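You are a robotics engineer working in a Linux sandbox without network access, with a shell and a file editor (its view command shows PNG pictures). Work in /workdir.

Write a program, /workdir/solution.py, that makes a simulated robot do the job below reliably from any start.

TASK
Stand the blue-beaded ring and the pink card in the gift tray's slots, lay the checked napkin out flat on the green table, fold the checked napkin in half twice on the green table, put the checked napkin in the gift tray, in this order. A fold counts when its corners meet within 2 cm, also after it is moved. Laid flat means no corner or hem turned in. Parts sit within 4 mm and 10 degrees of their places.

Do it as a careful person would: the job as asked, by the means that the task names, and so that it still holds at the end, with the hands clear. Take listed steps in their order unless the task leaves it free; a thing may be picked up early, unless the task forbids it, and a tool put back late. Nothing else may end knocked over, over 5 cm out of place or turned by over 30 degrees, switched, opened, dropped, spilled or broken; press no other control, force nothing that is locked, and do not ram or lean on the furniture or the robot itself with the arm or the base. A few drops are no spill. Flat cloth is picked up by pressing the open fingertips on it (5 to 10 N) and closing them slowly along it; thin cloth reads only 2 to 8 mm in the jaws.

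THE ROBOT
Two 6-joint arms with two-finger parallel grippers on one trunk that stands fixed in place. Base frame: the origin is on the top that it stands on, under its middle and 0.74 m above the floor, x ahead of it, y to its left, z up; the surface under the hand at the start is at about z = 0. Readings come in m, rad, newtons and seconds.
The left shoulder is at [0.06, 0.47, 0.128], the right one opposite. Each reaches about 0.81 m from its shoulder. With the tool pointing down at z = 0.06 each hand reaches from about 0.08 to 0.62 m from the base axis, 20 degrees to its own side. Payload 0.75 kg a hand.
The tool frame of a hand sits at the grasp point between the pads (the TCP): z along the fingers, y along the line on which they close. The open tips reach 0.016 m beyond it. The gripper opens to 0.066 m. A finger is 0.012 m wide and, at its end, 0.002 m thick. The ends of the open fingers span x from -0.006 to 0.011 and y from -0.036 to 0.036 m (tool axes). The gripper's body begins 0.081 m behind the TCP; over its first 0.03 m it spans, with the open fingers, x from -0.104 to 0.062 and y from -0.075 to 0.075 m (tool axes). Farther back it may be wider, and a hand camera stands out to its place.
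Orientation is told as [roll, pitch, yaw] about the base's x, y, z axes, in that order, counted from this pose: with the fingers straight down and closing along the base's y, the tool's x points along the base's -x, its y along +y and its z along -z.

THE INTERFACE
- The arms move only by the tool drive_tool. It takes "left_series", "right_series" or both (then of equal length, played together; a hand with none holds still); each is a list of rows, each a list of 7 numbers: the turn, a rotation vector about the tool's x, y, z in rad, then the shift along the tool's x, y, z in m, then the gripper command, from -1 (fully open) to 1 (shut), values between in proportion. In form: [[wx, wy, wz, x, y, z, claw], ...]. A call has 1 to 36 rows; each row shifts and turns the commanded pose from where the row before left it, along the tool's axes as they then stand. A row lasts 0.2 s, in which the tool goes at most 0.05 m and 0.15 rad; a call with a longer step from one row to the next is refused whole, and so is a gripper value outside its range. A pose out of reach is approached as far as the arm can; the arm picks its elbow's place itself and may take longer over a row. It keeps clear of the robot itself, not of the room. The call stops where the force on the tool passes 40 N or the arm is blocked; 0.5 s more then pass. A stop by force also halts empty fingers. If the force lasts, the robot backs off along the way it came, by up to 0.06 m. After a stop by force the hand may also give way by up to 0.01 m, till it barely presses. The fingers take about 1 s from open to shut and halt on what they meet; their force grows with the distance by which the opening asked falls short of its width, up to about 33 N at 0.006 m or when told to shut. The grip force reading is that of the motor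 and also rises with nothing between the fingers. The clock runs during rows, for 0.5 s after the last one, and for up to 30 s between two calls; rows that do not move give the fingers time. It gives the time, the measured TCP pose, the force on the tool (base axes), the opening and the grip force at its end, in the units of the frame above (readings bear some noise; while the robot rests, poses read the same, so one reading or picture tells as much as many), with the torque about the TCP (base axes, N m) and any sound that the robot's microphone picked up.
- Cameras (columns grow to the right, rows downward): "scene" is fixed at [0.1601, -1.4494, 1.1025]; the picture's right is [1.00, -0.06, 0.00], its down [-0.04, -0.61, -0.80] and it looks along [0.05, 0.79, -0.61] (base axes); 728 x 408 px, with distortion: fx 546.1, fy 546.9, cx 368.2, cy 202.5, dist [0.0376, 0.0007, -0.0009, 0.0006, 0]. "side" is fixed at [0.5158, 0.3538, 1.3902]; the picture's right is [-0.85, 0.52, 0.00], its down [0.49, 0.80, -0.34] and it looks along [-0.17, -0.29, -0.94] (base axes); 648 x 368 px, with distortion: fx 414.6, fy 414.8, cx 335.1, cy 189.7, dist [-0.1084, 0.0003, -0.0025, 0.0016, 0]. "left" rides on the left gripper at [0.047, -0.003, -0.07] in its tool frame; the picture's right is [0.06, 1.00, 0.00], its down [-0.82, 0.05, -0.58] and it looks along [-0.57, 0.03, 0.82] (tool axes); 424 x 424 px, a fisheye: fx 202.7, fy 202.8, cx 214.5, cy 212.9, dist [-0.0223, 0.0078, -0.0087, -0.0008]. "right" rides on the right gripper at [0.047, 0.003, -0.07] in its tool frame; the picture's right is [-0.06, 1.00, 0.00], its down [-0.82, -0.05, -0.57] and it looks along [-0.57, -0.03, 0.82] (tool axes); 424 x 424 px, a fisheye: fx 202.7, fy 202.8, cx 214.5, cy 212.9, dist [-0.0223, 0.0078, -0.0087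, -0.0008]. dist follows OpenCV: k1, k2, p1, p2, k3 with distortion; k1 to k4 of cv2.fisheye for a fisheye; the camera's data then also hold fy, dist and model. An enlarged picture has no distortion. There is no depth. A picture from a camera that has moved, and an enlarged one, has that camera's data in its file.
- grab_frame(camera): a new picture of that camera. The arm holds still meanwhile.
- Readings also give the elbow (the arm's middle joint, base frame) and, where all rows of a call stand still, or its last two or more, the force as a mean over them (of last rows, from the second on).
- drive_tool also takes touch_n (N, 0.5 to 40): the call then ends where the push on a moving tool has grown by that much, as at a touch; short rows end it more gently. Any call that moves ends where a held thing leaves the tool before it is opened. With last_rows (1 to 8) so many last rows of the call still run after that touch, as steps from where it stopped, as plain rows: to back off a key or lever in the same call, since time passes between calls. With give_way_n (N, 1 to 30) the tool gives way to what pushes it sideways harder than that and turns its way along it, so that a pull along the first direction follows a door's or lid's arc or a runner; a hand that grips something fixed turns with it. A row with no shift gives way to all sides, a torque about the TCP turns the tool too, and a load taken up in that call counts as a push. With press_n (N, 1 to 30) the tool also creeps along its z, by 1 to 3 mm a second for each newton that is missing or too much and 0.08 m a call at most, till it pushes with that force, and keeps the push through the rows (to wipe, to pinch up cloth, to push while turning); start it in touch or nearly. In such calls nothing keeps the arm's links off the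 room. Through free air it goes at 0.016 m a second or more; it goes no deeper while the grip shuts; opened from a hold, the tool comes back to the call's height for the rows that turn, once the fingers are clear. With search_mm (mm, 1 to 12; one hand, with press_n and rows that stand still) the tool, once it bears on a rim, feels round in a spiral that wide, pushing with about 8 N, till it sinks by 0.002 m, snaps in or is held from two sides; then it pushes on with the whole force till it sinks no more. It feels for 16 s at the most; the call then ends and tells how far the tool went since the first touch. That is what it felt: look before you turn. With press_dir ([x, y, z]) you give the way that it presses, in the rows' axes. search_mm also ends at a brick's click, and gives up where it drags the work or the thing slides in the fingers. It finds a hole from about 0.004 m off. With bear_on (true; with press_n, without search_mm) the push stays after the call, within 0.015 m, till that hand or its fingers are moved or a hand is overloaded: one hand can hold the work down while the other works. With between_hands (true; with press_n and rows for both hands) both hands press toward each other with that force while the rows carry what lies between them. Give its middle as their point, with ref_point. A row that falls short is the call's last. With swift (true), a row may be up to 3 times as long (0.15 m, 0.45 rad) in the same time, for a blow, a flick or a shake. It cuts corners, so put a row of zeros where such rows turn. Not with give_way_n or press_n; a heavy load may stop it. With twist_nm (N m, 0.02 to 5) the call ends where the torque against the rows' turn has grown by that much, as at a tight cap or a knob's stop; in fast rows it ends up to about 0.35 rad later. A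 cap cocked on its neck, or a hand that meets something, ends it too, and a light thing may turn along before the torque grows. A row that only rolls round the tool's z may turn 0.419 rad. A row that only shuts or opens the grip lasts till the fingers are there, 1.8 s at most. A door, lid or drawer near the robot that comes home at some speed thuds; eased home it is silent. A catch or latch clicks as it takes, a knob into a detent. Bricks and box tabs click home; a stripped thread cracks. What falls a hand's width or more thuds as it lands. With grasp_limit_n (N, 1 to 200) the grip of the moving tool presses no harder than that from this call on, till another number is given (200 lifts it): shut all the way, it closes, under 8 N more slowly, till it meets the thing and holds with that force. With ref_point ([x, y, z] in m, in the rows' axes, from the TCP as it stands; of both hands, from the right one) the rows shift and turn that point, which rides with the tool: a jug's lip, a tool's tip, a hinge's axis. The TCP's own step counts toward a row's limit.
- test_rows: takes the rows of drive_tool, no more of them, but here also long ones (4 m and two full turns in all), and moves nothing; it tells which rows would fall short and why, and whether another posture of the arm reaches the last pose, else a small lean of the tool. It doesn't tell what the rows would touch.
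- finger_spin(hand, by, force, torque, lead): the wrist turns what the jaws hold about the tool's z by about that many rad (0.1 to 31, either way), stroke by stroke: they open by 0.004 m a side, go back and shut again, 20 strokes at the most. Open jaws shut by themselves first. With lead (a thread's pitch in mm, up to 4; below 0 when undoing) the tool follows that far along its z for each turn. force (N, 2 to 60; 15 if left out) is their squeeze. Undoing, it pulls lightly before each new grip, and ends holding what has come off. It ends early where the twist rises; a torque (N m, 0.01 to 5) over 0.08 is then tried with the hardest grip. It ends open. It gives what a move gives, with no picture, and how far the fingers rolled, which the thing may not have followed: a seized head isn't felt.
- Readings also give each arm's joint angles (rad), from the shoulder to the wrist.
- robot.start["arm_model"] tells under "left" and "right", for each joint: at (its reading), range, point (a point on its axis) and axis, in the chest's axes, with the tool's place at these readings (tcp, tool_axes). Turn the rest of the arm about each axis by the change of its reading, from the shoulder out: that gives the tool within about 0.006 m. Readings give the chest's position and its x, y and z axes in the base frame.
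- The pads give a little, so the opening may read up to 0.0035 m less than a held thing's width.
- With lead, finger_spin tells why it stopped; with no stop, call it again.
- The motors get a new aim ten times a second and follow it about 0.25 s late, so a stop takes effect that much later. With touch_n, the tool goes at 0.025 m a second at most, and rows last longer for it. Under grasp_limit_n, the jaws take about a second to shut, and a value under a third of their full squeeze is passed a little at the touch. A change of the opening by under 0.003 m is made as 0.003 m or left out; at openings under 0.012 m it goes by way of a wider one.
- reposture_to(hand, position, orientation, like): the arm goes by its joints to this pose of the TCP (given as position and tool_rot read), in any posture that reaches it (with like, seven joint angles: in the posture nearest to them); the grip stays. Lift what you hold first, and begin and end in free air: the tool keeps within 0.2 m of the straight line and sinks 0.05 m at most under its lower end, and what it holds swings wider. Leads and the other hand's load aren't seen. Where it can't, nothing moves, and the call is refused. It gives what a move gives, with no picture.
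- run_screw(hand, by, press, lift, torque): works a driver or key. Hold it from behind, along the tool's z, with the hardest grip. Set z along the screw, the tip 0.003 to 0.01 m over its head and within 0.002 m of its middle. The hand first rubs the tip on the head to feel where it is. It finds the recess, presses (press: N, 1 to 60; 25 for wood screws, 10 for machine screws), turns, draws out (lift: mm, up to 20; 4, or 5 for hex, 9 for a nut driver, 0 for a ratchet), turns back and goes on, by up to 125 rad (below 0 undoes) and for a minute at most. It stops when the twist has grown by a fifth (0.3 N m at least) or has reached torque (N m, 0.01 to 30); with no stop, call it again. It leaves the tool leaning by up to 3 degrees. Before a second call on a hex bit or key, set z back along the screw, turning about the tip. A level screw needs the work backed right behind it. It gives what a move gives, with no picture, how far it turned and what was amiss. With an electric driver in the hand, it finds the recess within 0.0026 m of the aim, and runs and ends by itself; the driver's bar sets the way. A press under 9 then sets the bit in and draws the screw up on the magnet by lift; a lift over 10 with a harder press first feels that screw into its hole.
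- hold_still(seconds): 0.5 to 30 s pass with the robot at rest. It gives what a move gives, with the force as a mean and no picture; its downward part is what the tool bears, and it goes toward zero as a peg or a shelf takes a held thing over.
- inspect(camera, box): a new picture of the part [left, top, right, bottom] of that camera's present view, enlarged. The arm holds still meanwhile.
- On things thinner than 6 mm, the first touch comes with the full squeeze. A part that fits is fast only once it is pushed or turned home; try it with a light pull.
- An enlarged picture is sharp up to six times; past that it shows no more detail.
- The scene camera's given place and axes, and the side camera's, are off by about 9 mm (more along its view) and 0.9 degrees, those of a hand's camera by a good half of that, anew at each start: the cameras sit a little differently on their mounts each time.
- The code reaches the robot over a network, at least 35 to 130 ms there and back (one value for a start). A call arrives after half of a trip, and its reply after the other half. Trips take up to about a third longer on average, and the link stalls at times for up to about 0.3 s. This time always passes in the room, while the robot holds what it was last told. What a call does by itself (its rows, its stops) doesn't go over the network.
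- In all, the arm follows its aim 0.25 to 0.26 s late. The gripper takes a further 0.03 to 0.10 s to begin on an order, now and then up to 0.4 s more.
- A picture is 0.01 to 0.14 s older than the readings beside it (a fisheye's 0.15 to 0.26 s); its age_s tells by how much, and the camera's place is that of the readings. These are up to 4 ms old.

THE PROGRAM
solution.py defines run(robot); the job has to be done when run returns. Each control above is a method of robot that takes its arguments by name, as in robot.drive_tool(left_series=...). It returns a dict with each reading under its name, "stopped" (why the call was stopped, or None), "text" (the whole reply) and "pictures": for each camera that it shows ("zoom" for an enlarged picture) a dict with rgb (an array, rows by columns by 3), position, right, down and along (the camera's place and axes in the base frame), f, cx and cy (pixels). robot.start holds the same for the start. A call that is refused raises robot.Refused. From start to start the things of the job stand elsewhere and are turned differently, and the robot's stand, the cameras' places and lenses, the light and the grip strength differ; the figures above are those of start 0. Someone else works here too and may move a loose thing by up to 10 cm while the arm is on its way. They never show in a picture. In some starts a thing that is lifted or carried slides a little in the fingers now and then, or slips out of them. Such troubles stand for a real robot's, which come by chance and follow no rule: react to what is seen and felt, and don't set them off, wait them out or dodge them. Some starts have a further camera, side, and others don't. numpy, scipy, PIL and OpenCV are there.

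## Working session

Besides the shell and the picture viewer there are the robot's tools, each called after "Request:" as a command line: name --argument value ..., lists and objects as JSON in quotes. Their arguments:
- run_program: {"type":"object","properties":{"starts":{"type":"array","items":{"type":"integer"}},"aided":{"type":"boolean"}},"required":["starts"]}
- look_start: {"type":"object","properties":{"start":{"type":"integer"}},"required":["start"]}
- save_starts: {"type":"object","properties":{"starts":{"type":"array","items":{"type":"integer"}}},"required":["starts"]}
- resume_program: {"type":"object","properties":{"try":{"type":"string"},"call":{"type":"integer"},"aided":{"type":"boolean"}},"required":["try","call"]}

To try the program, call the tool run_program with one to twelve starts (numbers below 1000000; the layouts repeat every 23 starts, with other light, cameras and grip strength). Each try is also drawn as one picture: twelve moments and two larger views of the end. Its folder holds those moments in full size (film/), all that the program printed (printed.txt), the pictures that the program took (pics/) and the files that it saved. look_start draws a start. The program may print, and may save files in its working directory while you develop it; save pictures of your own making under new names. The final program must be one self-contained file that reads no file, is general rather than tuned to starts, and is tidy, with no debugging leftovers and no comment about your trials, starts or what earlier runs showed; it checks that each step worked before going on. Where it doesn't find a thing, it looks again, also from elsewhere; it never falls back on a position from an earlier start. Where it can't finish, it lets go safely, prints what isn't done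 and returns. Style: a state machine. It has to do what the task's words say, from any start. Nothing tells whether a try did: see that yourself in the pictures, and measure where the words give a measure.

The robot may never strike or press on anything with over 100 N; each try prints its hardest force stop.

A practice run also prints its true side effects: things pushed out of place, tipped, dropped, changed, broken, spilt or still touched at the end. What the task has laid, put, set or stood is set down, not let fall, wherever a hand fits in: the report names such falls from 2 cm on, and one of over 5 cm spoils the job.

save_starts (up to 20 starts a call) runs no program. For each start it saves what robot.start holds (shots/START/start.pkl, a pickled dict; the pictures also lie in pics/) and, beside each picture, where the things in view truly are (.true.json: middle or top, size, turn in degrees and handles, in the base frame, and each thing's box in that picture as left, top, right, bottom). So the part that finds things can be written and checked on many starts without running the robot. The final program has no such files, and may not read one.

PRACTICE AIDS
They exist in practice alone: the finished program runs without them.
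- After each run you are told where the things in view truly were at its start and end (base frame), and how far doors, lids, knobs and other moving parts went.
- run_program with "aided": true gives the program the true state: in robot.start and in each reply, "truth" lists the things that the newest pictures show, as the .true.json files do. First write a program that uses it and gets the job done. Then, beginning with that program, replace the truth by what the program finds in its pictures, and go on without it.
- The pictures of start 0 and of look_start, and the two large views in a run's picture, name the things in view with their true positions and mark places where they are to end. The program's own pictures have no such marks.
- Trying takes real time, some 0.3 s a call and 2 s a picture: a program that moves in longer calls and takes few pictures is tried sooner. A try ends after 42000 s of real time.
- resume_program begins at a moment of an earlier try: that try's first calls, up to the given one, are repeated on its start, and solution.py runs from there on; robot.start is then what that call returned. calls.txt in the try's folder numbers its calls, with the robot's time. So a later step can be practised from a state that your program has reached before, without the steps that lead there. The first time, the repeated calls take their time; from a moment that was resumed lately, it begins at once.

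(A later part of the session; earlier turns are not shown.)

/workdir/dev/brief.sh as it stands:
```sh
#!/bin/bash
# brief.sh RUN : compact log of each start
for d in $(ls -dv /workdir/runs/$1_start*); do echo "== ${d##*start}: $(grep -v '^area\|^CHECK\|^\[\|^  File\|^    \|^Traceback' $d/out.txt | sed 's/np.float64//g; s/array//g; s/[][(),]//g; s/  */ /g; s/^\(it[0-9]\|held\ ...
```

```bash
cd /workdir && cat src/a_head.py src/b_arm.py dev/fake.py dev/dry.py dev/t_plan.py dev/t_view.py dev/t_map.py mont.py
```

```text
"""Pack the gift tray: ring and card into their slots, napkin spread, folded twice and laid in.

Lengths are in metres and angles in radians, all in the base frame unless a name says otherwise.
A hand's pose has the tool's axes and lies between the fingertips.
"""
import itertools
from collections import namedtuple

import cv2
import numpy as np
from scipy import ndimage
from scipy.optimize import least_squares
from scipy.spatial.transform import Rotation

X, Y, Z = np.eye(3)
OPEN = 0.066                                # widest opening of the jaws
TIP = np.array([0.0035, 0.0, 0.016])        # middle of the fingertips, in the tool frame
DOWN = np.diag([-1.0, 1.0, -1.0])           # tool axes with the fingers straight down


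class Trouble(Exception):
    """A step did not work out."""


# ---------------------------------------------------------------------------- geometry

Pose = namedtuple("Pose", "p R")


def norm(v):
    return np.linalg.norm(v, axis=-1)


def unit(v):
    v = np.asarray(v, float)
    return v / np.maximum(norm(v), 1e-12)[..., None]


def rot(w):
    return cv2.Rodrigues(np.asarray(w, float))[0]


def rotvec(R):
    return Rotation.from_matrix(R).as_rotvec()


def nearest_rotation(M):
    u, _, v = np.linalg.svd(M)
    return u @ v


def wrap(angle, period=2 * np.pi):
    return (angle + period / 2) % period - period / 2


def heading(angle):
    return np.array([np.cos(angle), np.sin(angle), 0.0])


def bearing(v):
    return np.arctan2(v[1], v[0])


def at_height(p, z):
    return np.array([p[0], p[1], z], float)


def attitude(yaw, lean=0.0, toward=None):
    """Tool axes turned by yaw about the vertical, the fingers leaning toward a bearing."""
    toward = yaw if toward is None else toward
    return rot(lean * heading(toward - np.pi / 2)) @ rot(yaw * Z) @ DOWN


def yaw_of(R):
    """The yaw that attitude() takes to give these axes."""
    M = R @ DOWN
    return np.arctan2(M[1, 0] - M[0, 1], M[0, 0] + M[1, 1])


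def compose(a, b):
    """Pose b, told in a's axes, in the frame that a is told in."""
    return Pose(a.p + a.R @ b.p, a.R @ b.R)


def inverse(a):
    return Pose(-a.R.T @ a.p, a.R.T)


def shifted(pose, by):
    return Pose(pose.p + by, pose.R)


def blend(a, b, t):
    return Pose(a.p + (b.p - a.p) * t, rot(rotvec(b.R @ a.R.T) * t) @ a.R)


def rectangle(centre, yaw, size, z):
    """Corners, counter-clockwise, of a level rectangle whose first side runs along yaw."""
    signs = np.array([[-1, -1], [1, -1], [1, 1], [-1, 1]]) * np.asarray(size) / 2
    return at_height(centre, z) + signs @ [heading(yaw), heading(yaw + np.pi / 2)]
from a_head import *

# ---------------------------------------------------------------------------- arms


class Arm:
    """One arm: its kinematics, the errors of its readings, and what it was last told."""

    JOINTS = [0, 1, 3, 4, 5, 6]
    # Spread of the errors: joint zeros, place and tilt of the base, place and turn of the camera.
    SPREAD = np.array([0.03] * 6 + [0.003] * 3 + [0.003] * 2 + [0.006] * 3 + [0.007] * 3)
    STIFFNESS = np.array([200.0, 400.0, 190.0, 50.0, 50.0, 20.0])       # of the joints, N m per rad
    # Balls that enclose the gripper's body and camera: x, y, z from the fingertips, and radius.
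    HAND = np.array([[0.045, 0.0, -0.09, 0.025], [-0.09, 0.0, -0.112, 0.022], [-0.045, 0.0, -0.125, 0.035],
                     [0.0, 0.055, -0.12, 0.03], [0.0, -0.055, -0.12, 0.03], [0.0, 0.0, -0.14, 0.045]])

    def __init__(self, start, name):
        self.name = name
        self.side = 1 if name == "left" else -1
        model = start["arm_model"][name]
        chest, axes = np.array(start["chest position"]), np.array(start["chest axes"])
        self.zero = np.array(model["at"])[self.JOINTS]
        self.limits = np.array(model["range"])[self.JOINTS]
        self.points = np.array(model["point"])[self.JOINTS] @ axes + chest
        self.axes = unit(np.array(model["axis"])[self.JOINTS] @ axes)
        R = nearest_rotation((np.array(model["tool_axes"]) @ axes).T)
        self.tool = Pose(np.array(model["tcp"]) @ axes + chest + R @ TIP, R)
        self.shoulder = self.points[1]
        self.errors = np.zeros(len(self.SPREAD))
        self.read(start)
        self.mount = compose(inverse(self.reading), camera_pose(start["pictures"][name]))
        self.bias, self.push = np.zeros(6), np.zeros(3)
        self.width = OPEN if self.gap > OPEN - 0.003 else self.gap
        self.take_reading_as_command()

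    def read(self, reply):
        R = Rotation.from_euler("xyz", reply[self.name + "_tool_rot"]).as_matrix() @ DOWN
        self.reading = Pose(reply[self.name + "_position"] + R @ TIP, R)
        self.q = self.joints_of(self.reading, np.array(reply[self.name + "_joint angles"])[self.JOINTS])
        self.gap = reply[self.name + "_grip_width"]
        self.force = np.array(reply.get(self.name + "_mean force", reply[self.name + "_force"]))

    def take_reading_as_command(self):
        self.command, self.told, self.goal, self.way = self.reading, self.q, self.q, np.zeros(6)

    def chain(self, q):
        """Tool pose, and a point and the direction of each joint's axis, at these joint angles."""
        R, t = np.eye(3), np.zeros(3)
        points, axes = np.empty((6, 3)), np.empty((6, 3))
        for j in range(6):
            points[j], axes[j] = R @ self.points[j] + t, R @ self.axes[j]
            R = R @ rot(self.axes[j] * (q[j] - self.zero[j]))
            t = points[j] - R @ self.points[j]
        return Pose(R @ self.tool.p + t, R @ self.tool.R), points, axes

    def invert(self, pose, seed):
        """Joint angles next to the seed that come nearest to a pose, and by how much they miss it."""
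        q = np.array(seed, float)
        for _ in range(25):
            (p, R), points, axes = self.chain(q)
            miss = np.r_[pose.p - p, 0.2 * rotvec(pose.R @ R.T)]
            if norm(miss) < 1e-6:
                break
            J = np.r_[np.cross(axes, p - points).T, 0.2 * axes.T]
            step = np.linalg.solve(J.T @ J + 1e-6 * np.eye(6), J.T @ miss)
            q += step * min(1.0, 0.5 / np.abs(step).max())
        return q, norm(miss)

    def joints_of(self, reading, seed):
        q, miss = self.invert(reading, seed)
        return q if miss < 1e-4 and np.abs(q - seed).max() < 0.005 else np.array(seed)

    def pose_at(self, q, errors=None):
        """Where the tool truly is when the joints read q."""
        e = self.errors if errors is None else errors
        p, R = self.chain(q + e[:6])[0]
        tilt = rot([e[9], e[10], 0.0])
        return Pose(self.shoulder + tilt @ (p - self.shoulder) + e[6:9], tilt @ R)

    def mount_with(self, errors):
        return Pose(self.mount.p + errors[11:14], rot(errors[14:17]) @ self.mount.R)

    def camera_at(self, q, errors=None):
        e = self.errors if errors is None else errors
        return compose(self.pose_at(q, e), self.mount_with(e))

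    @property
    def pose(self):
        return self.pose_at(self.q)

    @property
    def aim(self):
        return self.pose_at(self.goal)

    def balls(self, q):
        """Centres and radii of balls that enclose the arm, all but its fingers."""
        (p, R), points, axes = self.chain(q + self.errors[:6])
        shoulder, elbow, wrist = points[[1, 2, 4]]
        knee = elbow + 0.06 * np.sign(self.axes[1] @ np.cross(self.tool.p - self.shoulder, Z)) * unit(
            np.cross(axes[1], elbow - shoulder))
        centres = np.r_[np.linspace(shoulder, knee, 5)[1:], np.linspace(elbow, wrist, 6), p + self.HAND[:, :3] @ R.T]
        return centres, np.r_[[0.045] * 10, self.HAND[:, 3]]

    def posture_for(self, pose):
        """A first guess of the joint angles: elbow up, forearm unrolled, wrist bent down."""
        out = pose.p - 0.216 * pose.R[:, 2] - self.shoulder
        sense = self.axes[0, 2]
        q = np.array([sense * bearing(out), 0.0, 1.5, 0.0, 1.5, 0.0])
        R = self.chain(q)[0].R
        swing = np.cross(R[:, 2], pose.R[:, 2])
        R = rot(unit(swing) * np.arctan2(norm(swing), R[:, 2] @ pose.R[:, 2])) @ R
        q[5] = np.sign(self.axes[5] @ self.tool.R[:, 2]) * rotvec(R.T @ pose.R)[2]
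        return q

    def solve(self, pose, seed=None):
        """The joint readings at which the tool truly has this pose, or None if it can't."""
        e = self.errors
        untilt = rot([-e[9], -e[10], 0.0])
        ideal = Pose(self.shoulder + untilt @ (pose.p - self.shoulder - e[6:9]), untilt @ pose.R)
        q, miss = self.invert(ideal, self.posture_for(ideal) if seed is None else seed + e[:6])
        q -= e[:6]
        if seed is None:
            q[5] = wrap(q[5])
        return q if miss < 1e-4 and self.margin(q) > 0 else None

    def upright(self, tip, yaw):
        """The pose at a point that leans outward no more than the arm needs to reach it."""
        upper, fore, hand = norm(np.diff([self.shoulder, self.points[2], self.points[4], self.tool.p], axis=0))
        out, leans = tip - self.shoulder, np.arange(0, 1.75, 0.02)
        far, high = norm(out[:2]) - hand * np.sin(leans), out[2] + hand * np.cos(leans)
        span = np.hypot(far, high)
        dip = np.arccos(np.clip((span ** 2 + fore ** 2 - upper ** 2) / (2 * span * fore), -1, 1))
        bend = np.pi / 2 - leans + np.arctan2(high, far) - dip
        strain = np.maximum(span - upper - fore + 0.036, 0) * 30 + np.maximum(bend - self.limits[4, 1] + 0.2, 0)
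        return Pose(np.asarray(tip, float), attitude(yaw, leans[np.argmin(strain + 0.3 * leans)], bearing(out)))

    def margin(self, q):
        """How far a posture is from the joints' ends, a straight elbow and a straight wrist."""
        ends = min((q - self.limits[:, 0]).min(), (self.limits[:, 1] - q).min()) - 0.05
        return min(ends, q[2] - 0.4, q[4] - 0.2)

    def lead(self, q):
        """By how much the joints' command has to lead them against sag and friction, and to push."""
        (p, _), points, axes = self.chain(q)
        reach = norm((points[4] - self.shoulder)[:2])
        sag = np.array([0.0, -0.05 * reach, -0.0045, 0.0, -0.0015, 0.0])
        friction = np.array([0.0033, 0.009 + 0.018 * reach, 0.006, 0.0025, 0.003, 0.005])
        return self.bias + sag + self.way * friction + np.cross(axes, p - points) @ self.push / self.STIFFNESS

    def learn(self):
        """At rest in free air: take up what the joints that moved fell short of their goal."""
        self.bias = self.bias + np.clip(self.goal - self.q, -0.02, 0.02) * (np.abs(self.way) == 1)
        self.goal = np.where(np.abs(self.way) == 1, self.q, self.goal)

    def row_to(self, q, width):
        """The drive row that takes the joints to q and the jaws to this width."""
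        self.way = np.clip(self.way + (q - self.goal) / 0.001, -1, 1)
        old, self.goal, self.told, self.width = self.command, q, q + self.lead(q), width
        self.command = self.chain(self.told)[0]
        shift, turn = compose(inverse(old), self.command)
        return [float(v) for v in np.r_[rotvec(turn), shift + TIP - turn @ TIP, 1 - 2 * width / OPEN]]


def camera_pose(data):
    axes = np.array([data["right"], data["down"], data["along"]], float)
    return Pose(np.array(data["position"], float), nearest_rotation(axes.T))
"""a kinematic stand-in for the robot: checks that plans run"""
import sys,pickle,json,glob
sys.path[:0]=['/workdir/src','/workdir/dev']
from e_body import *
class Fake:
    class Refused(Exception): pass
    def __init__(s,k):
        s.start=pickle.load(open(f'/workdir/shots/{k}/start.pkl','rb')); s.t=0
        T={}
        for f in glob.glob(f'/workdir/shots/{k}/**/*.true.json',recursive=True):
            j=json.load(open(f)); j=j if isinstance(j,list) else j.get('things',j)
            for t in j: T[t['name']+('_top' if 'top' in t else '')]=t
        s.start['truth']=list(T.values())
        s.arms={n:Arm(s.start,n) for n in('left','right')}; s.q={n:a.q for n,a in s.arms.items()}; s.cmd={n:a.reading for n,a in s.arms.items()}; s.w={n:OPEN for n in s.arms}
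        s.body=None
    def reply(s,**k):
        r=dict(stopped=None,text='',t=s.t,pictures={},**k)
        for n,a in s.arms.items():
            q=s.q[n]
            if s.body: q=getattr(s.body,n).goal
            p,R=a.chain(q)[0]
            r[n+'_position']=list(p-R@TIP); r[n+'_tool_rot']=list(Rotation.from_matrix(R@DOWN).as_euler('xyz')); r[n+'_joint angles']=list(np.insert(q,2,0)); r[n+'_grip_width']=max(s.w[n],0.003); r[n+'_force']=[0,0,0]
        return r
    def drive_tool(s,**k):
        for n,a in s.arms.items():
            for r in k.get(n+'_series',[]):
                r=np.array(r); assert norm(r[:3])<=0.15 and norm(r[3:6])<=0.05 and abs(r[6])<=1,r
                s.w[n]=(1-r[6])/2*OPEN
        s.t+=0.6+0.2*max(len(v) for n,v in k.items() if n.endswith('series'))
        return s.reply()
    def reposture_to(s,**k): return s.reply()
    def hold_still(s,seconds): s.t+=seconds; return s.reply()
    def grab_frame(s,camera):
        r=s.reply(); r['pictures'][camera]=s.start['pictures'][camera]; return r
    def inspect(s,camera,box):
        r=s.reply(); r['pictures']['zoom']=s.start['pictures'][camera]; return r
import sys,os; sys.path[:0]=['/workdir','/workdir/dev']
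from fake import *
import solution
os.makedirs('/tmp/dry',exist_ok=True); os.chdir('/tmp/dry')
for k in map(int,sys.argv[1:]):
    print('=== start',k); solution.run(Fake(k))
import sys; sys.path[:0]=['/workdir/dev']
from aided import *
from fake import Fake
for k in map(int,sys.argv[1:]):
    d,b,pics,tray=boot(Fake(k)); L,R=b.arms; t=time.time()
    C,c=nap(d); overview(b,at_height(c,0)); print('overview',[(a.aim.p.round(2),round(np.arccos(-a.aim.R[2,2]),2)) for a in b.arms])
    cor=Corner(C[3],unit(at_height(C[3]-c,0)),1.5,True)
    poses,paths=plan_trail(b,[cor]); e=paths[L][-1].p; print('trail',e,paths[L][-6].p,round(time.time()-t,1))
    pinch(b,poses); b.follow(paths); let_go(b,poses); overview(b,np.array([0.42,0.05,0])); print('overview',[(a.aim.p.round(2),round(np.arccos(-a.aim.R[2,2]),2)) for a in b.arms])
    print('place',spread_place(b))
    for s in(1,-1):
        t=time.time(); pair=(Corner(e,heading(0.95),1,1),Corner(e-0.35*heading(0.95+s*0.25),heading(0.95+np.pi+s*0.9),1,1))
        print('spread',s,plan_spread(b,pair,e-0.2*heading(0.95)) is not None,round(time.time()-t,1))
import sys; sys.path[:0]=['/workdir/dev']
from aided import *
b,pics,C=load_view(sys.argv[1]); tv=TopView(pics,b.room); print(C,tv.area)
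for c in tv.corners(): print(c.p,round(np.degrees(c.angle)),round(np.degrees(bearing(c.outward))),np.round(tv.grain(c.p-0.022*c.outward),2))
w=ndimage.gaussian_filter(tv.weave.real,5)+1j*ndimage.gaussian_filter(tv.weave.imag,5)
print(np.abs(tv.weave[tv.mask]).mean())
a=draw(tv,C,crop=0.25); p=pics[0].data['rgb'][...,::-1]; q=pics[1].data['rgb'][...,::-1]
cv2.imwrite('/workdir/pics/m.png',np.hstack([cv2.resize(a,(700,700)),cv2.resize(p,(700,700)),cv2.resize(q,(700,700))]))
import sys; sys.path[:0]=['/workdir/dev']
from aided import *
ims=[]
for run in sys.argv[1:]:
    n,start,T,b,(pics,tray0)=pickle.load(open(run+'/calib.pkl','rb'))
    t=time.time(); tv=TopView([p for p in pics if p.arm.name=='left'][3:4],b.room); ims.append(draw(tv,T['checked napkin']['own_corners'],crop=0.2)); print(round(time.time()-t,1),end=' ')
cv2.imwrite('/workdir/pics/m.png',np.vstack([np.hstack(ims[i:i+4]) for i in range(0,len(ims),4)]))
import sys,glob
from PIL import Image, ImageDraw
def mont(files,out,cols=3,h=424,label=True):
    ims=[Image.open(f).convert('RGB') for f in files]
    ims=[i.resize((int(i.width*h/i.height),h),Image.LANCZOS) for i in ims]
    rows=[list(zip(ims,files))[i:i+cols] for i in range(0,len(ims),cols)]
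    W=max(sum(i.width for i,_ in r) for r in rows)
    M=Image.new('RGB',(W,h*len(rows)))
    d=ImageDraw.Draw(M)
    for k,r in enumerate(rows):
        x=0
        for i,f in r:
            M.paste(i,(x,k*h))
            if label: d.text((x+3,k*h+3),f.split('/')[-1][:-4],fill=(255,255,0))
            x+=i.width
    M.save(out)
if __name__=='__main__':
    import os; os.system("rm -f /workdir/pics/m.png")
    mont([f for f in sys.argv[3:] if os.path.exists(f)],'/workdir/pics/m.png',int(sys.argv[1]),int(sys.argv[2]))
```

View /workdir/start0/pics/000_side.png

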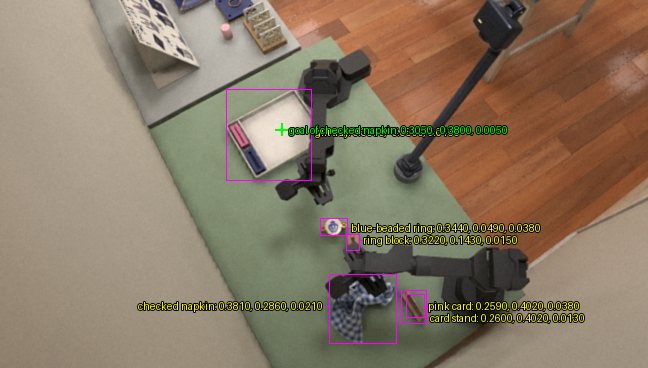

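View /workdir/start0/pics/000_scene.png

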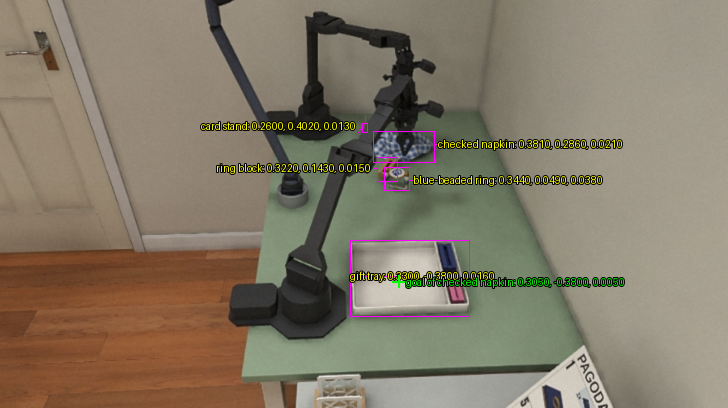

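```bash
cd /workdir && ls shots/0 shots/0/pics && python3 -c "
import json
j=json.load(open('shots/0/pics/000_side.true.json')) if 0 else None
import glob
for f in glob.glob('shots/0/**/*side*.true.json',recursive=True):
    j=json.load(open(f))
    for t in (j if isinstance(j,list) else j.get('things',j)): print(t)
"; cat show_truth.py; ls runs; ls runs/008_start8 runs/008_start8/v; bash dev/brief.sh 008 80 | cut -c1-900
```

```text
shots/0:
pics
start.pkl

shots/0/pics:
000_left.json
000_left.png
000_left.true.json
000_right.json
000_right.png
000_right.true.json
000_scene.json
000_scene.png
000_scene.true.json
000_side.json
000_side.png
000_side.true.json
{'name': 'blue-beaded ring', 'centre': [0.344, 0.049, 0.038], 'size': [0.088, 0.058, 0.076], 'yaw': 157.0, 'tilt': 0, 'foot_top_z': [0.0, 0.076], 'box': [320, 218, 347, 235]}
{'name': 'pink card', 'centre': [0.259, 0.402, 0.038], 'size': [0.078, 0.001, 0.06], 'yaw': -91.0, 'tilt': 2, 'foot_top_z': [0.008, 0.068], 'box': [406, 294, 424, 317]}
{'name': 'checked napkin', 'centre': [0.381, 0.286, 0.021], 'corners': [[0.34, 0.216, 0.015], [0.509, 0.292, 0.017], [0.461, 0.41, 0.001], [0.275, 0.321, 0.013]], 'top_z': 0.068, 'own_corners': [[0.273, 0.307, 0.006], [0.342, 0.221, 0.001], [0.334, 0.231, 0.017], [0.461, 0.41, 0.001]], 'lies_open': 0.25, 'box': [329, 274, 396, 343]}
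{'name': 'green table', 'top': [0.33, -0.045, 0.0], 'size': [1.23, 0.81], 'yaw': -90.0}
{'name': 'gift tray', 'top': [0.305, -0.38, 0.005], 'size': [0.24, 0.24], 'yaw': -90.0}
{'name': 'ring block', 'centre': [0.322, 0.143, 0.015], 'size': [0.099, 0.037, 0.03], 'yaw': -116.0, 'tilt': 0, 'foot_top_z': [0.0, 0.03], 'box': [346, 234, 359, 250]}
{'name': 'card stand', 'centre': [0.26, 0.402, 0.013], 'size': [0.099, 0.031, 0.026], 'yaw': -91.0, 'tilt': 0, 'foot_top_z': [0.0, 0.026], 'box': [401, 290, 426, 323]}
{'name': 'gift tray', 'centre': [0.33, -0.38, 0.016], 'size': [0.25, 0.3, 0.031], 'yaw': -90.0, 'tilt': 0, 'foot_top_z': [0.0, 0.031], 'box': [226, 89, 311, 180]}
import json,glob,sys,pickle
for s in range(int(sys.argv[1]),int(sys.argv[2])):
    T={}
    for f in sorted(glob.glob(f'shots/{s}/pics/*.true.json')):
        for t in json.load(open(f))['things']:
            k=t['name']+('_top' if 'top' in t else '')
            T[k]=t
    st=pickle.load(open(f'shots/{s}/start.pkl','rb'))
    g=lambda k:(tuple(T[k].get('centre',T[k].get('top'))[:2])+(T[k].get('yaw'),)) if k in T else None
    print(s,'side' in st['pictures'],'ring',g('blue-beaded ring'),'blk',g('ring block'),'card',g('pink card'),'nap',g('checked napkin')[:2],'tray',g('gift tray'),'tab',g('green table_top'))
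003_start3
004_start3
004_start4
004_start5
004_start6
005_start3
005_start5
006_start3
006_start7
007_start1
007_start10
007_start11
007_start13
007_start16
007_start18
007_start3
007_start4
007_start5
007_start7
007_start8
007_start9
008_start1
008_start10
008_start14
008_start2
008_start3
008_start4
008_start5
008_start6
008_start8
008_start9
runs/008_start8:
calib.pkl
calls.txt
film
film.png
it0.pkl
it1.pkl
it2.pkl
it3.pkl
out.txt
pics
printed.txt
solution.py
v

runs/008_start8/v:
029_it0.pkl
029_it0_top.png
040_it1.pkl
040_it1_top.png
051_it2.pkl
051_it2_top.png
062_it3.pkl
062_it3_top.png
== 1: it0 t51.0 open0.21| press 0.0 0.9 3.3 18.8| shut 0.0119| carried 0.0089|held t74.6 open0.21|it1 t81.2 open0.22|pair 3.43 0.303 0.023 0.512 0.206 True| press -2.2 -0.6 1.6 -1.0 -1.3 1.2 15.4 14.2| shut 0.0033 0.0046|Refused: row 1 steps farther than a row can; nothing moved|
== 2: it0 t52.1 open0.22| press -0.7 1.0 1.5 16.8| shut 0.0047| carried 0.0013|held t75.1 open0.32|it1 t81.9 open0.33| no spread the left hand can't pass 0.21 0.133 0.006|pair 1.83 0.49 0.223 0.224 0.104 True| press -2.3 1.1 0.6 -0.9 -1.4 3.7 12.9 11.2| shut 0.0016 0.0|Refused: row 1 steps farther than a row can; nothing moved|
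== 3: it0 t50.1 open0.2| press -1.0 -0.8 3.2 14.8| shut 0.0028| !! 36 'left hand out of reach approached as far as the arm can: row 16 row 16: |stopped a row fell short|Refused: row 1 steps farther than a row can; nothing moved|
== 4: it0 t48.9 open0.22| press 1.8 0.4 3.4 12.6| shut 0.0015| !! 36 'stopped in row 6 right hand: the force on the tool passed its limit at 4|stopped stopped in row 6 right hand: the force on the tool passed its limit at 4|it1 t74.8 open0.16|pair 2.57 0.165 -0.204 0.19 0.056 True| press -1.4 1.1 2.9 0.6 -0.4 2.9 12.2 17.0| shut 0.0 0.0|it2 t89.8 open0.16| press -0.5 -0.6 4.9 18.4| shut 0.0077| !! 57 'stopped in row 17 right hand: the arm was blocked hand on the other arm;|stopped stopped in row 17 right hand: the arm was blocked hand on the other arm;| !! 59 'stopped in row 3 right hand: the arm was blocked hand on the other arm; |e_body.Stopped: stopped in row 3 right hand: the arm was blocked hand on the oth|
== 5: it0 t53.3 open0.21| press 0.6 -0.6 2.8 14.9| shut 0.0054| !! 37 'left hand out of reach approached as far as the arm can: row 14 row 14: |stopped stopped in row 15 left hand: the force on the tool passed its limit at 4| !! 38 'the right wrist leant on something up to 13 N'| !! 39 'the right wrist leant on something up to 5 N'|it1 t82.3 open0.22|pair 3.34 0.197 -0.033 0.42 0.106 True| press -1.6 1.1 1.8 0.2 1.0 2.1 12.3 12.6| shut 0.0017 0.0|it2 t96.5 open0.24| press 1.2 0.4 2.3 12.0| shut 0.0017| carried 0.0014|held t115.9 open0.4|it3 t122.3 open0.4|Refused: row 1 steps farther than a row can; nothing moved|
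== 6: it0 t49.8 open0.19| press -1.0 1.6 1.6 19.1| shut 0.0044| carried 0.0019|held t72.5 open0.23|it1 t79.2 open0.24|pair 2.92 0.334 -0.005 0.496 0.228 True| press -2.2 0.9 -0.0 0.5 -1.3 2.0 14.2 15.1| shut 0.0104 0.0044|Refused: row 1 steps farther than a row can; nothing moved|
== 8: it0 t49.5 open0.23| press 1.4 -0.0 2.2 17.3| shut 0.0018| !! 35 'stopped in row 10 right hand: the force on the tool passed its limit at |stopped stopped in row 10 right hand: the force on the tool passed its limit at |it1 t75.2 open0.22|pair 3.02 0.416 -0.166 0.262 0.056 True| press 0.1 0.9 1.7 -0.2 1.2 1.0 15.2 15.0| shut 0.0084 0.0018| carried 0.0088 0.0018|held t93.4 open0.65|it2 t100.1 open0.66| no spread the left hand can't pass 0.485 0.091 0.32 | no spread the right hand can't pass 0.308 -0.135 0.084|pair 1.63 0.219 -0.073 0.527 -0.134 True| press -0.5 1.3 2.1 -0.6 1.8 2.4 7.3 10.7| shut 0.0018 0.0018| carried 0.0018 0.0018|held t124.5 open0.72|it3 t129.6 open0.74| no spread the left hand can't pass 0.554 0.126 0.345|pair 0.53 0.189 -0.152 0.523 -0.099 True| press 0.1 -1.2 6.2 -0.7 -0.7 1.1 10.0 14.9| shut 0.0 0.008|Refused: row 1 steps farther than a row can; nothing moved|
== 9: it0 t49.7 open0.23| press -1.9 -1.2 1.4 11.6| shut 0.0017| !! 35 'left hand out of reach approached as far as the arm can: row 9 row 9: th|stopped a row fell short|Refused: row 1 steps farther than a row can; nothing moved|
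== 10: it0 t53.9 open0.21| press -0.8 0.2 3.5 15.7| shut 0.0056| !! 37 'stopped in row 13 right hand: the force on the tool passed its limit at |stopped stopped in row 13 right hand: the force on the tool passed its limit at |it1 t83.1 open0.21| press -1.6 0.4 1.4 11.1| shut 0.0021| !! 47 'stopped in row 12 left hand: the arm was blocked hand on the other arm; |stopped stopped in row 12 left hand: the arm was blocked hand on the other arm; |Refused: row 1 steps farther than a row can; nothing moved|
== 14: it0 t51.5 open0.21| press -0.3 0.1 5.4 17.5| shut 0.0065| carried 0.0015|held t75.1 open0.27|it1 t81.8 open0.27|pair 0.88 0.341 -0.05 0.537 0.197 True| press -0.5 1.0 1.6 -0.8 -0.8 1.8 11.3 11.9| shut 0.0015 0.0019| carried 0.0015 0.0019|held t102.4 open0.28|it2 t110.3 open0.29|pair 1.26 0.529 -0.15 0.513 0.157 True| press -0.5 2.8 1.2 -1.0 -0.9 2.0 16.2 14.2| shut 0.0056 0.0019|Refused: row 1 steps farther than a row can; nothing moved|
```

```bash
cd /workdir && which gcc cc g++ clang tcc; python3 -c "import numba" 2>&1 | tail -1; python3 mont.py 4 400 runs/008_start8/v/*_top.png runs/008_start14/v/*_top.png runs/008_start2/v/040*_top.png
```

```text
ModuleNotFoundError: No module named 'numba'which: no gcc in (/usr/local/sbin:/usr/local/bin:/usr/sbin:/usr/bin:/sbin:/bin)
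which: no cc in (/usr/local/sbin:/usr/local/bin:/usr/sbin:/usr/bin:/sbin:/bin)
which: no g++ in (/usr/local/sbin:/usr/local/bin:/usr/sbin:/usr/bin:/sbin:/bin)
which: no clang in (/usr/local/sbin:/usr/local/bin:/usr/sbin:/usr/bin:/sbin:/bin)
which: no tcc in (/usr/local/sbin:/usr/local/bin:/usr/sbin:/usr/bin:/sbin:/bin)
```

View /workdir/pics/m.png

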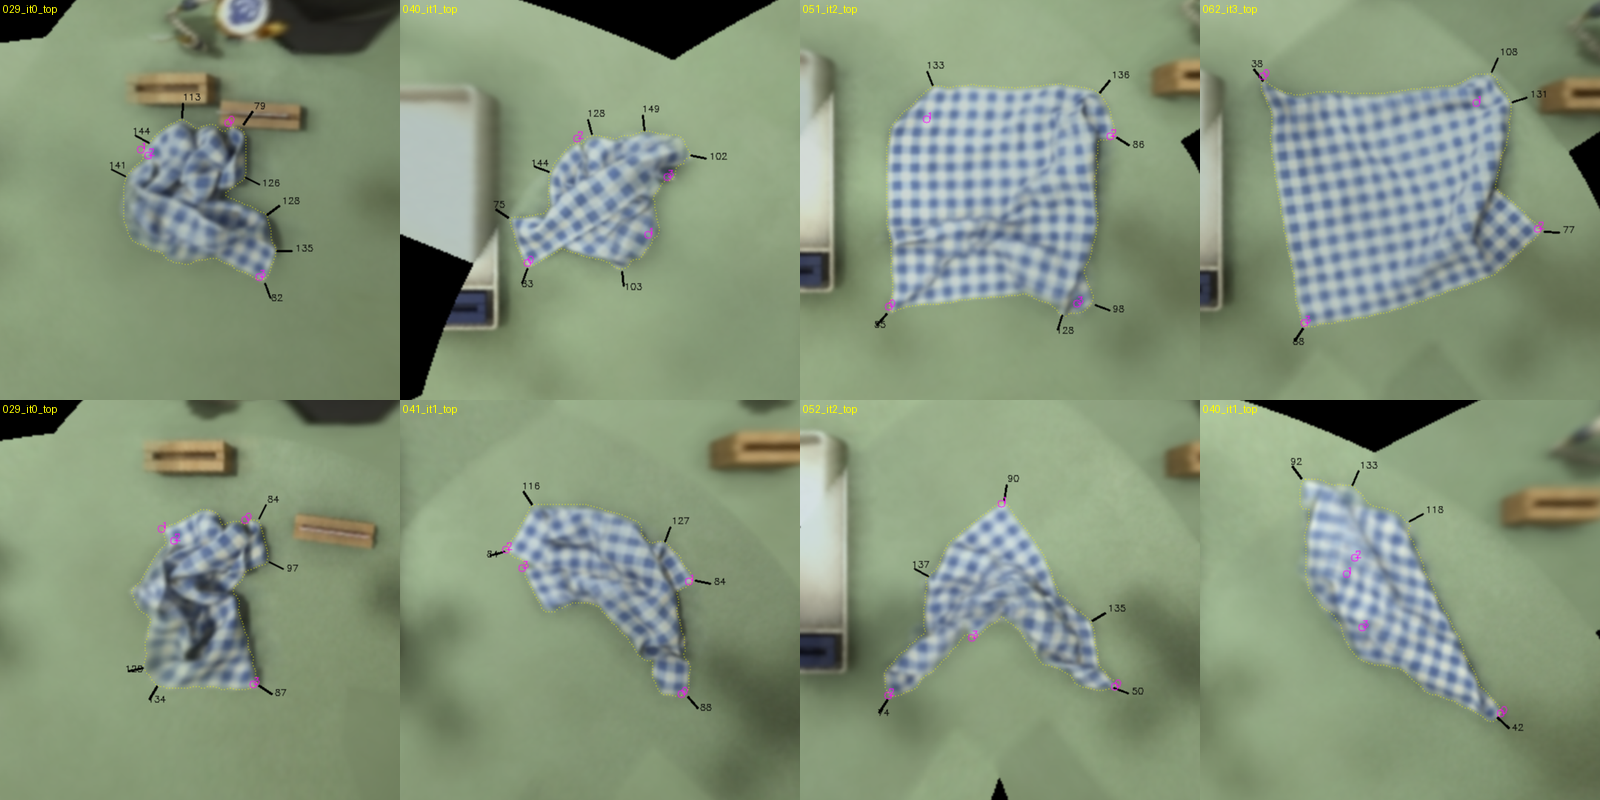

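```bash
cd /workdir && grep -h '!!' runs/008_start{3,5,9}/out.txt | cut -c1-600; grep -l press_n runs/*/solution.py; grep -h -i 'press\b\|pressed\|creep\|crept' runs/00[3-7]*/out.txt runs/00[3-7]*/printed.txt | cut -c1-260 | head -12; python3 show_truth.py 0 23 | sed 's/tab.*//'
```

```text
   !! 36 ['left hand out of reach, approached as far as the arm can: row 16 (row 16: the arm would meet the other arm; short by 0.003 m and 0.017 rad)']
   !! 37 ['left hand out of reach, approached as far as the arm can: row 14 (row 14: the arm would meet the other arm; short by 0.024 m and 0.087 rad)', 'stopped in row 15 (left hand): the force on the tool passed its limit at 40 N (the readings are from after the stop); the commanded pose is now the measured one']
   !! 38 ['the right wrist leant on something, up to 13 N']
   !! 39 ['the right wrist leant on something, up to 5 N']
   !! 35 ['left hand out of reach, approached as far as the arm can: row 9 (row 9: the arm would meet the other arm; short by 0.02 m and 0.07 rad)']
runs/005_start3/solution.py
runs/005_start5/solution.py
 press 1 [array([-0.0005, -0.0005,  0.0004])] [array([ 1.2, -0.6, 14.8])]
 press 2 [array([-0.0024,  0.0006,  0.003 ])] [array([1.7, 0.9, 0.5])]
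 press 2 [array([-0.0023,  0.0002, -0.0029])] [array([ 0.6,  0. , 15.5])]
 press 2 [array([-0.0013,  0.001 ,  0.0049])] [array([-3.4,  0.1, -2. ])]
 press 2 [array([0.0009, 0.0037, 0.0038])] [array([-3.3, -0.3, -1.6])]
 press 1 [array([-0.0025,  0.0007,  0.0001])] [array([-1.5,  0.7, 17.2])]
 press 2 [array([-0.0005, -0.0002,  0.0027])] [array([ 0.1, -0.2, -0.1])]
 press 2 [array([0.0014, 0.0001, 0.006 ])] [array([ 0.7, -0.3,  0.5])]
 press 2 [array([-0.0004, -0.0017,  0.0048])] [array([-0.2,  2.9,  1.9])]
 press 1 [array([0.0001, 0.0001, 0.0011])] [array([ 0. ,  0. , 14.8])]
 press 2 [array([-0.0006, -0.0005,  0.0025])] [array([3.9, 0.1, 3.9])]
 press 2 [array([ 0.0001, -0.0012,  0.0038])] [array([1.7, 1. , 2.9])]
0 True ring (0.344, 0.049, 157.0) blk (0.322, 0.143, -116.0) card (0.259, 0.402, -91.0) nap (0.381, 0.286) tray (0.33, -0.38, -90.0) 
1 True ring (0.123, 0.258, 68.0) blk (0.21, 0.275, -90.0) card (0.28, 0.432, -94.0) nap (0.452, 0.355) tray (0.33, -0.33, -90.0) 
2 True ring (0.136, 0.321, 77.0) blk (0.21, 0.275, -90.0) card (0.299, 0.45, -67.0) nap (0.389, 0.274) tray (0.33, -0.33, -90.0) 
3 True ring (0.13, 0.253, 119.0) blk (0.21, 0.275, -90.0) card (0.211, 0.435, -80.0) nap (0.406, 0.308) tray (0.33, -0.33, -90.0) 
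4 True ring (0.125, 0.227, 142.0) blk (0.21, 0.225, -90.0) card (0.256, 0.366, -102.0) nap (0.385, 0.222) tray (0.33, -0.38, -90.0) 
5 True ring (0.07, 0.119, 49.0) blk (0.047, 0.214, -52.0) card (0.17, 0.267, -89.0) nap (0.372, 0.411) tray (0.33, -0.33, -90.0) 
6 True ring (0.127, 0.292, 159.0) blk (0.21, 0.275, -90.0) card (0.236, 0.428, -68.0) nap (0.408, 0.293) tray (0.33, -0.33, -90.0) 
7 True ring (0.242, 0.183, -169.0) blk (0.21, 0.275, -90.0) card (0.23, 0.407, -85.0) nap (0.437, 0.374) tray (0.33, -0.33, -90.0) 
8 True ring (0.132, 0.288, -132.0) blk (0.21, 0.275, -90.0) card (0.243, 0.39, -93.0) nap (0.349, 0.3) tray (0.33, -0.33, -90.0) 
9 True ring (0.111, 0.293, -3.0) blk (0.21, 0.275, -90.0) card (0.261, 0.431, -65.0) nap (0.443, 0.343) tray (0.33, -0.33, -90.0) 
10 True ring (0.138, 0.327, 104.0) blk (0.21, 0.275, -90.0) card (0.226, 0.39, -91.0) nap (0.428, 0.384) tray (0.33, -0.33, -90.0) 
11 True ring (0.014, 0.226, 5.0) blk (0.077, 0.227, -97.0) card (0.165, 0.298, -79.0) nap (0.397, 0.376) tray (0.33, -0.33, -90.0) 
12 True ring (0.236, 0.129, 8.0) blk (0.252, 0.222, -103.0) card (0.198, 0.442, -73.0) nap (0.469, 0.321) tray (0.33, -0.33, -90.0) 
13 True ring (0.105, 0.123, 71.0) blk (0.087, 0.204, -108.0) card (0.221, 0.31, -123.0) nap (0.398, 0.346) tray (0.33, -0.33, -90.0) 
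14 True ring (0.122, 0.279, -109.0) blk (0.21, 0.275, -90.0) card (0.303, 0.461, -98.0) nap (0.377, 0.292) tray (0.33, -0.33, -90.0) 
15 True ring (0.087, 0.217, 177.0) blk (0.123, 0.29, -74.0) card (0.257, 0.444, -51.0) nap (0.426, 0.271) tray (0.33, -0.33, -90.0) 
16 True ring (0.129, 0.232, -4.0) blk (0.21, 0.275, -90.0) card (0.18, 0.417, -123.0) nap (0.391, 0.37) tray (0.33, -0.33, -90.0) 
17 True ring (0.248, 0.139, -7.0) blk (0.313, 0.164, -103.0) card (0.264, 0.425, -82.0) nap (0.438, 0.286) tray (0.33, -0.33, -90.0) 
18 True ring (0.115, 0.335, -174.0) blk (0.21, 0.225, -90.0) card (0.235, 0.383, -79.0) nap (0.355, 0.204) tray (0.33, -0.38, -90.0) 
19 True ring (0.257, 0.087, -21.0) blk (0.322, 0.155, -90.0) card (0.216, 0.324, -57.0) nap (0.4, 0.391) tray (0.33, -0.33, -90.0) 
20 True ring (0.265, 0.112, -115.0) blk (0.258, 0.202, -109.0) card (0.185, 0.388, -125.0) nap (0.418, 0.386) tray (0.33, -0.33, -90.0) 
21 True ring (0.129, 0.223, -34.0) blk (0.21, 0.275, -90.0) card (0.2, 0.405, -114.0) nap (0.4, 0.399) tray (0.33, -0.33, -90.0) 
22 True ring (0.147, 0.152, 71.0) blk (0.16, 0.25, -57.0) card (0.26, 0.465, -96.0) nap (0.42, 0.358) tray (0.33, -0.33, -90.0) 
```

```bash
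cd /workdir && grep -n -B3 -A6 press_n runs/005_start3/solution.py | cut -c1-220 | head -40; cat runs/005_start3/printed.txt runs/005_start3/out.txt 2>/dev/null | cut -c1-330 | grep -v '^\[' | head -40; grep -n press_n runs/005_start3/calls.txt | cut -c1-300
```

```text
43-            b.cmd[h]=b.pose(h)
44-        if k==2:
45-            b.go(h,[0.35,-0.08,0.02])
46:            b.move({h:b.cmd[h]},hold=8,press_n=6)
47-            b.move({h:b.cmd[h]},hold=2)
48-            b.go(h,b.cmd[h][0]+[0,0,0.05])
49-    b.save()
repost 0.8 2.273972511291504 [ 0.      0.     -0.0001] []
repost 0.8 1.819143295288086 [ 0.      0.     -0.0001] []
   TEXT ['left_mean force: [-5.82, 6.2, -2.46]', 'right_mean force: [-7.47, -7.44, -4.12]']
   TEXT ['left_mean force: [-5.97, 6.2, -2.92]', 'right_mean force: [-2.72, -2.98, -0.35]']
   TEXT ['left_mean force: [-4.69, 5.11, -2.0]', 'right_mean force: [-1.2, -1.67, 0.82]']
   TEXT ['left_mean force: [-1.82, 2.43, 0.15]', 'right_mean force: [-4.44, -4.58, -1.78]']
   TEXT ['right hand out of reach, approached as far as the arm can: row 1 (row 1: joint 5 at its end (1 is at the shoulder); short by 0.006 m and 0.017 rad)']
right n 6 at [ 0.3475 -0.0859  0.0398] err [-0.0025 -0.0059 -0.0102] [-0.01  -0.01  -0.012] None F [-4.3, -7.7, 0.6] w 0.033 t 34.6 real 3.6
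right n 1 at [ 0.3505 -0.081   0.029 ] err [ 0.0005 -0.001  -0.006 ] [ 0.003 -0.018 -0.01 ] None F [1.5, 0.8, 1.9] w 0.033 t 35.4 real 2.9
right n 1 at [ 0.3502 -0.081   0.0225] err [ 0.0002 -0.001  -0.0065] [ 0.002 -0.017 -0.009] None F [2.0, 1.1, 3.3] w 0.033 t 36.6 real 4.1
   TEXT ['left_mean force: [1.45, -0.96, 2.27]', 'right_mean force: [0.99, 1.27, 2.83]']
right n 1 at [ 0.3505 -0.0807  0.0193] err [ 0.0005 -0.0007 -0.0067] [ 0.002 -0.017 -0.009] None F [0.8, 0.4, 2.2] w 0.033 t 37.8 real 2.6
   TEXT ['left_mean force: [1.5, -0.19, 1.54]', 'right_mean force: [0.78, 0.66, 2.75]']
right n 1 at [ 0.3504 -0.0807  0.0173] err [ 0.0004 -0.0007 -0.0057] [ 0.003 -0.018 -0.01 ] None F [0.0, 0.3, 9.9] w 0.0328 t 39.0 real 2.6
   TEXT ['left_mean force: [0.73, -0.57, 1.5]', 'right_mean force: [0.77, 0.55, 8.11]']
right n 1 at [ 0.3503 -0.0806  0.0173] err [ 0.0003 -0.0006 -0.0027] [ 0.003 -0.018 -0.006] None F [-2.4, -3.6, 13.6] w 0.0328 t 40.2 real 2.8
   TEXT ['left_mean force: [1.0, -0.59, 1.11]', 'right_mean force: [-1.75, -2.89, 12.31]']
right n 1 at [ 0.3503 -0.0806  0.0173] err [ 0.0003 -0.0006  0.0003] [ 0.005 -0.019 -0.003] None F [-0.1, -1.1, 19.7] w 0.0328 t 41.4 real 4.1
   TEXT ['left_mean force: [0.79, -0.28, 1.21]', 'right_mean force: [-0.31, -1.93, 19.41]']
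right n 1 at [ 0.3503 -0.0805  0.0173] err [ 0.0003 -0.0005  0.0033] [ 0.006 -0.02  -0.   ] None F [-2.6, -3.8, 21.8] w 0.0328 t 42.6 real 3.1
   TEXT ['left_mean force: [1.04, -0.06, 1.21]', 'right_mean force: [-2.34, -4.19, 22.25]']
right n 1 at [ 0.3503 -0.0805  0.0173] err [ 0.0003 -0.0005  0.0063] [ 0.007 -0.021  0.002] None F [-4.3, -5.9, 25.0] w 0.0328 t 43.8 real 3.0
   TEXT ['left_mean force: [0.46, 0.11, 1.01]', 'right_mean force: [-4.0, -6.48, 25.11]']
right n 1 at [ 0.3502 -0.0805  0.0173] err [ 0.0002 -0.0005  0.0093] [ 0.009 -0.022  0.004] None F [-5.6, -8.5, 29.5] w 0.0328 t 45.0 real 2.6
   TEXT ['left_mean force: [0.44, 0.04, 0.84]', 'right_mean force: [-5.49, -8.17, 29.37]']
right n 1 at [ 0.3502 -0.0805  0.0173] err [ 0.0002 -0.0005  0.0123] [ 0.012 -0.022  0.006] None F [-6.8, -10.8, 34.0] w 0.0328 t 46.2 real 2.4
   TEXT ['left_mean force: [0.35, 0.22, 0.8]', 'right_mean force: [-6.68, -10.57, 33.39]']
right n 1 at [ 0.3503 -0.0804  0.0172] err [ 0.0003 -0.0004  0.0152] [ 0.013 -0.022  0.009] stopped in row 3 (right hand): the force on the tool passed its limit at 45 N (the readings are from after the stop); the commanded pose is now the measured one F [1.4, 1.5, 2.9] w 0.0328 t 47.3 real 2.8
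   TEXT ['left_mean force: [-0.2, -0.51, 0.32]', 'right_mean force: [-8.02, -12.87, 38.1]', 'stops so far: 1, the hardest at 45 N', 'stopped in row 3 (right hand): the force on the tool passed its limit at 45 N (the readings are from after the stop); the commanded pose is now the measured one']
right n 1 at [ 0.3503 -0.0804  0.0173] err [ 0.0003 -0.0004  0.0183] [ 0.013 -0.022  0.009] None F [0.3, 1.4, 4.4] w 0.0328 t 48.5 real 2.9
   TEXT ['left_mean force: [-2.73, 2.45, -2.09]', 'right_mean force: [0.87, 0.86, 4.97]', 'stops so far: 1, the hardest at 45 N']
right n 1 at [ 0.3503 -0.0804  0.0172] err [ 0.0003 -0.0004  0.0212] [ 0.015 -0.023  0.011] None F [0.8, -0.6, 11.8] w 0.0328 t 49.8 real 2.3
   TEXT ['left_mean force: [-2.17, 2.21, -1.87]', 'right_mean force: [0.54, -0.16, 10.82]', 'stops so far: 1, the hardest at 45 N']
right n 2 at [ 0.3475 -0.084   0.0337] err [-0.0025 -0.004  -0.0013] [-0.009 -0.004  0.009] None F [0.4, -0.5, -4.1] w 0.033 t 50.9 real 2.5
   TEXT ['stops so far: 1, the hardest at 45 N']
right n 12 at [ 0.3495 -0.082   0.0345] err [-0.0005 -0.002   0.0345] [ 0.002 -0.015  0.009] stopped in row 4 (right hand): the force on the tool changed by as much as was asked; the commanded pose now lies on the row's line, as far along as the tool got F [0.6, 0.0, -0.5] w 0.033 t 52.4 real 3.5
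   TEXT ['stops so far: 1, the hardest at 45 N', "stopped in row 4 (right hand): the force on the tool changed by as much as was asked; the commanded pose now lies on the row's line, as far along as the tool got"]
right n 1 at [ 0.351  -0.0802  0.0342] err [ 0.001  -0.0002  0.0342] [ 0.009 -0.022  0.009] None F [2.6, 3.6, 0.9] w 0.033 t 53.6 real 3.5
   TEXT ['left_mean force: [-1.81, 1.34, -1.27]', 'right_mean force: [2.94, 3.43, 0.61]', 'stops so far: 1, the hardest at 45 N']
right n 2 at [ 0.3472 -0.0843  0.0686] err [-0.0028 -0.0043  0.0186] [-0.014 -0.007  0.007] None F [0.5, -0.3, -3.7] w 0.033 t 54.6 real 2.5
```

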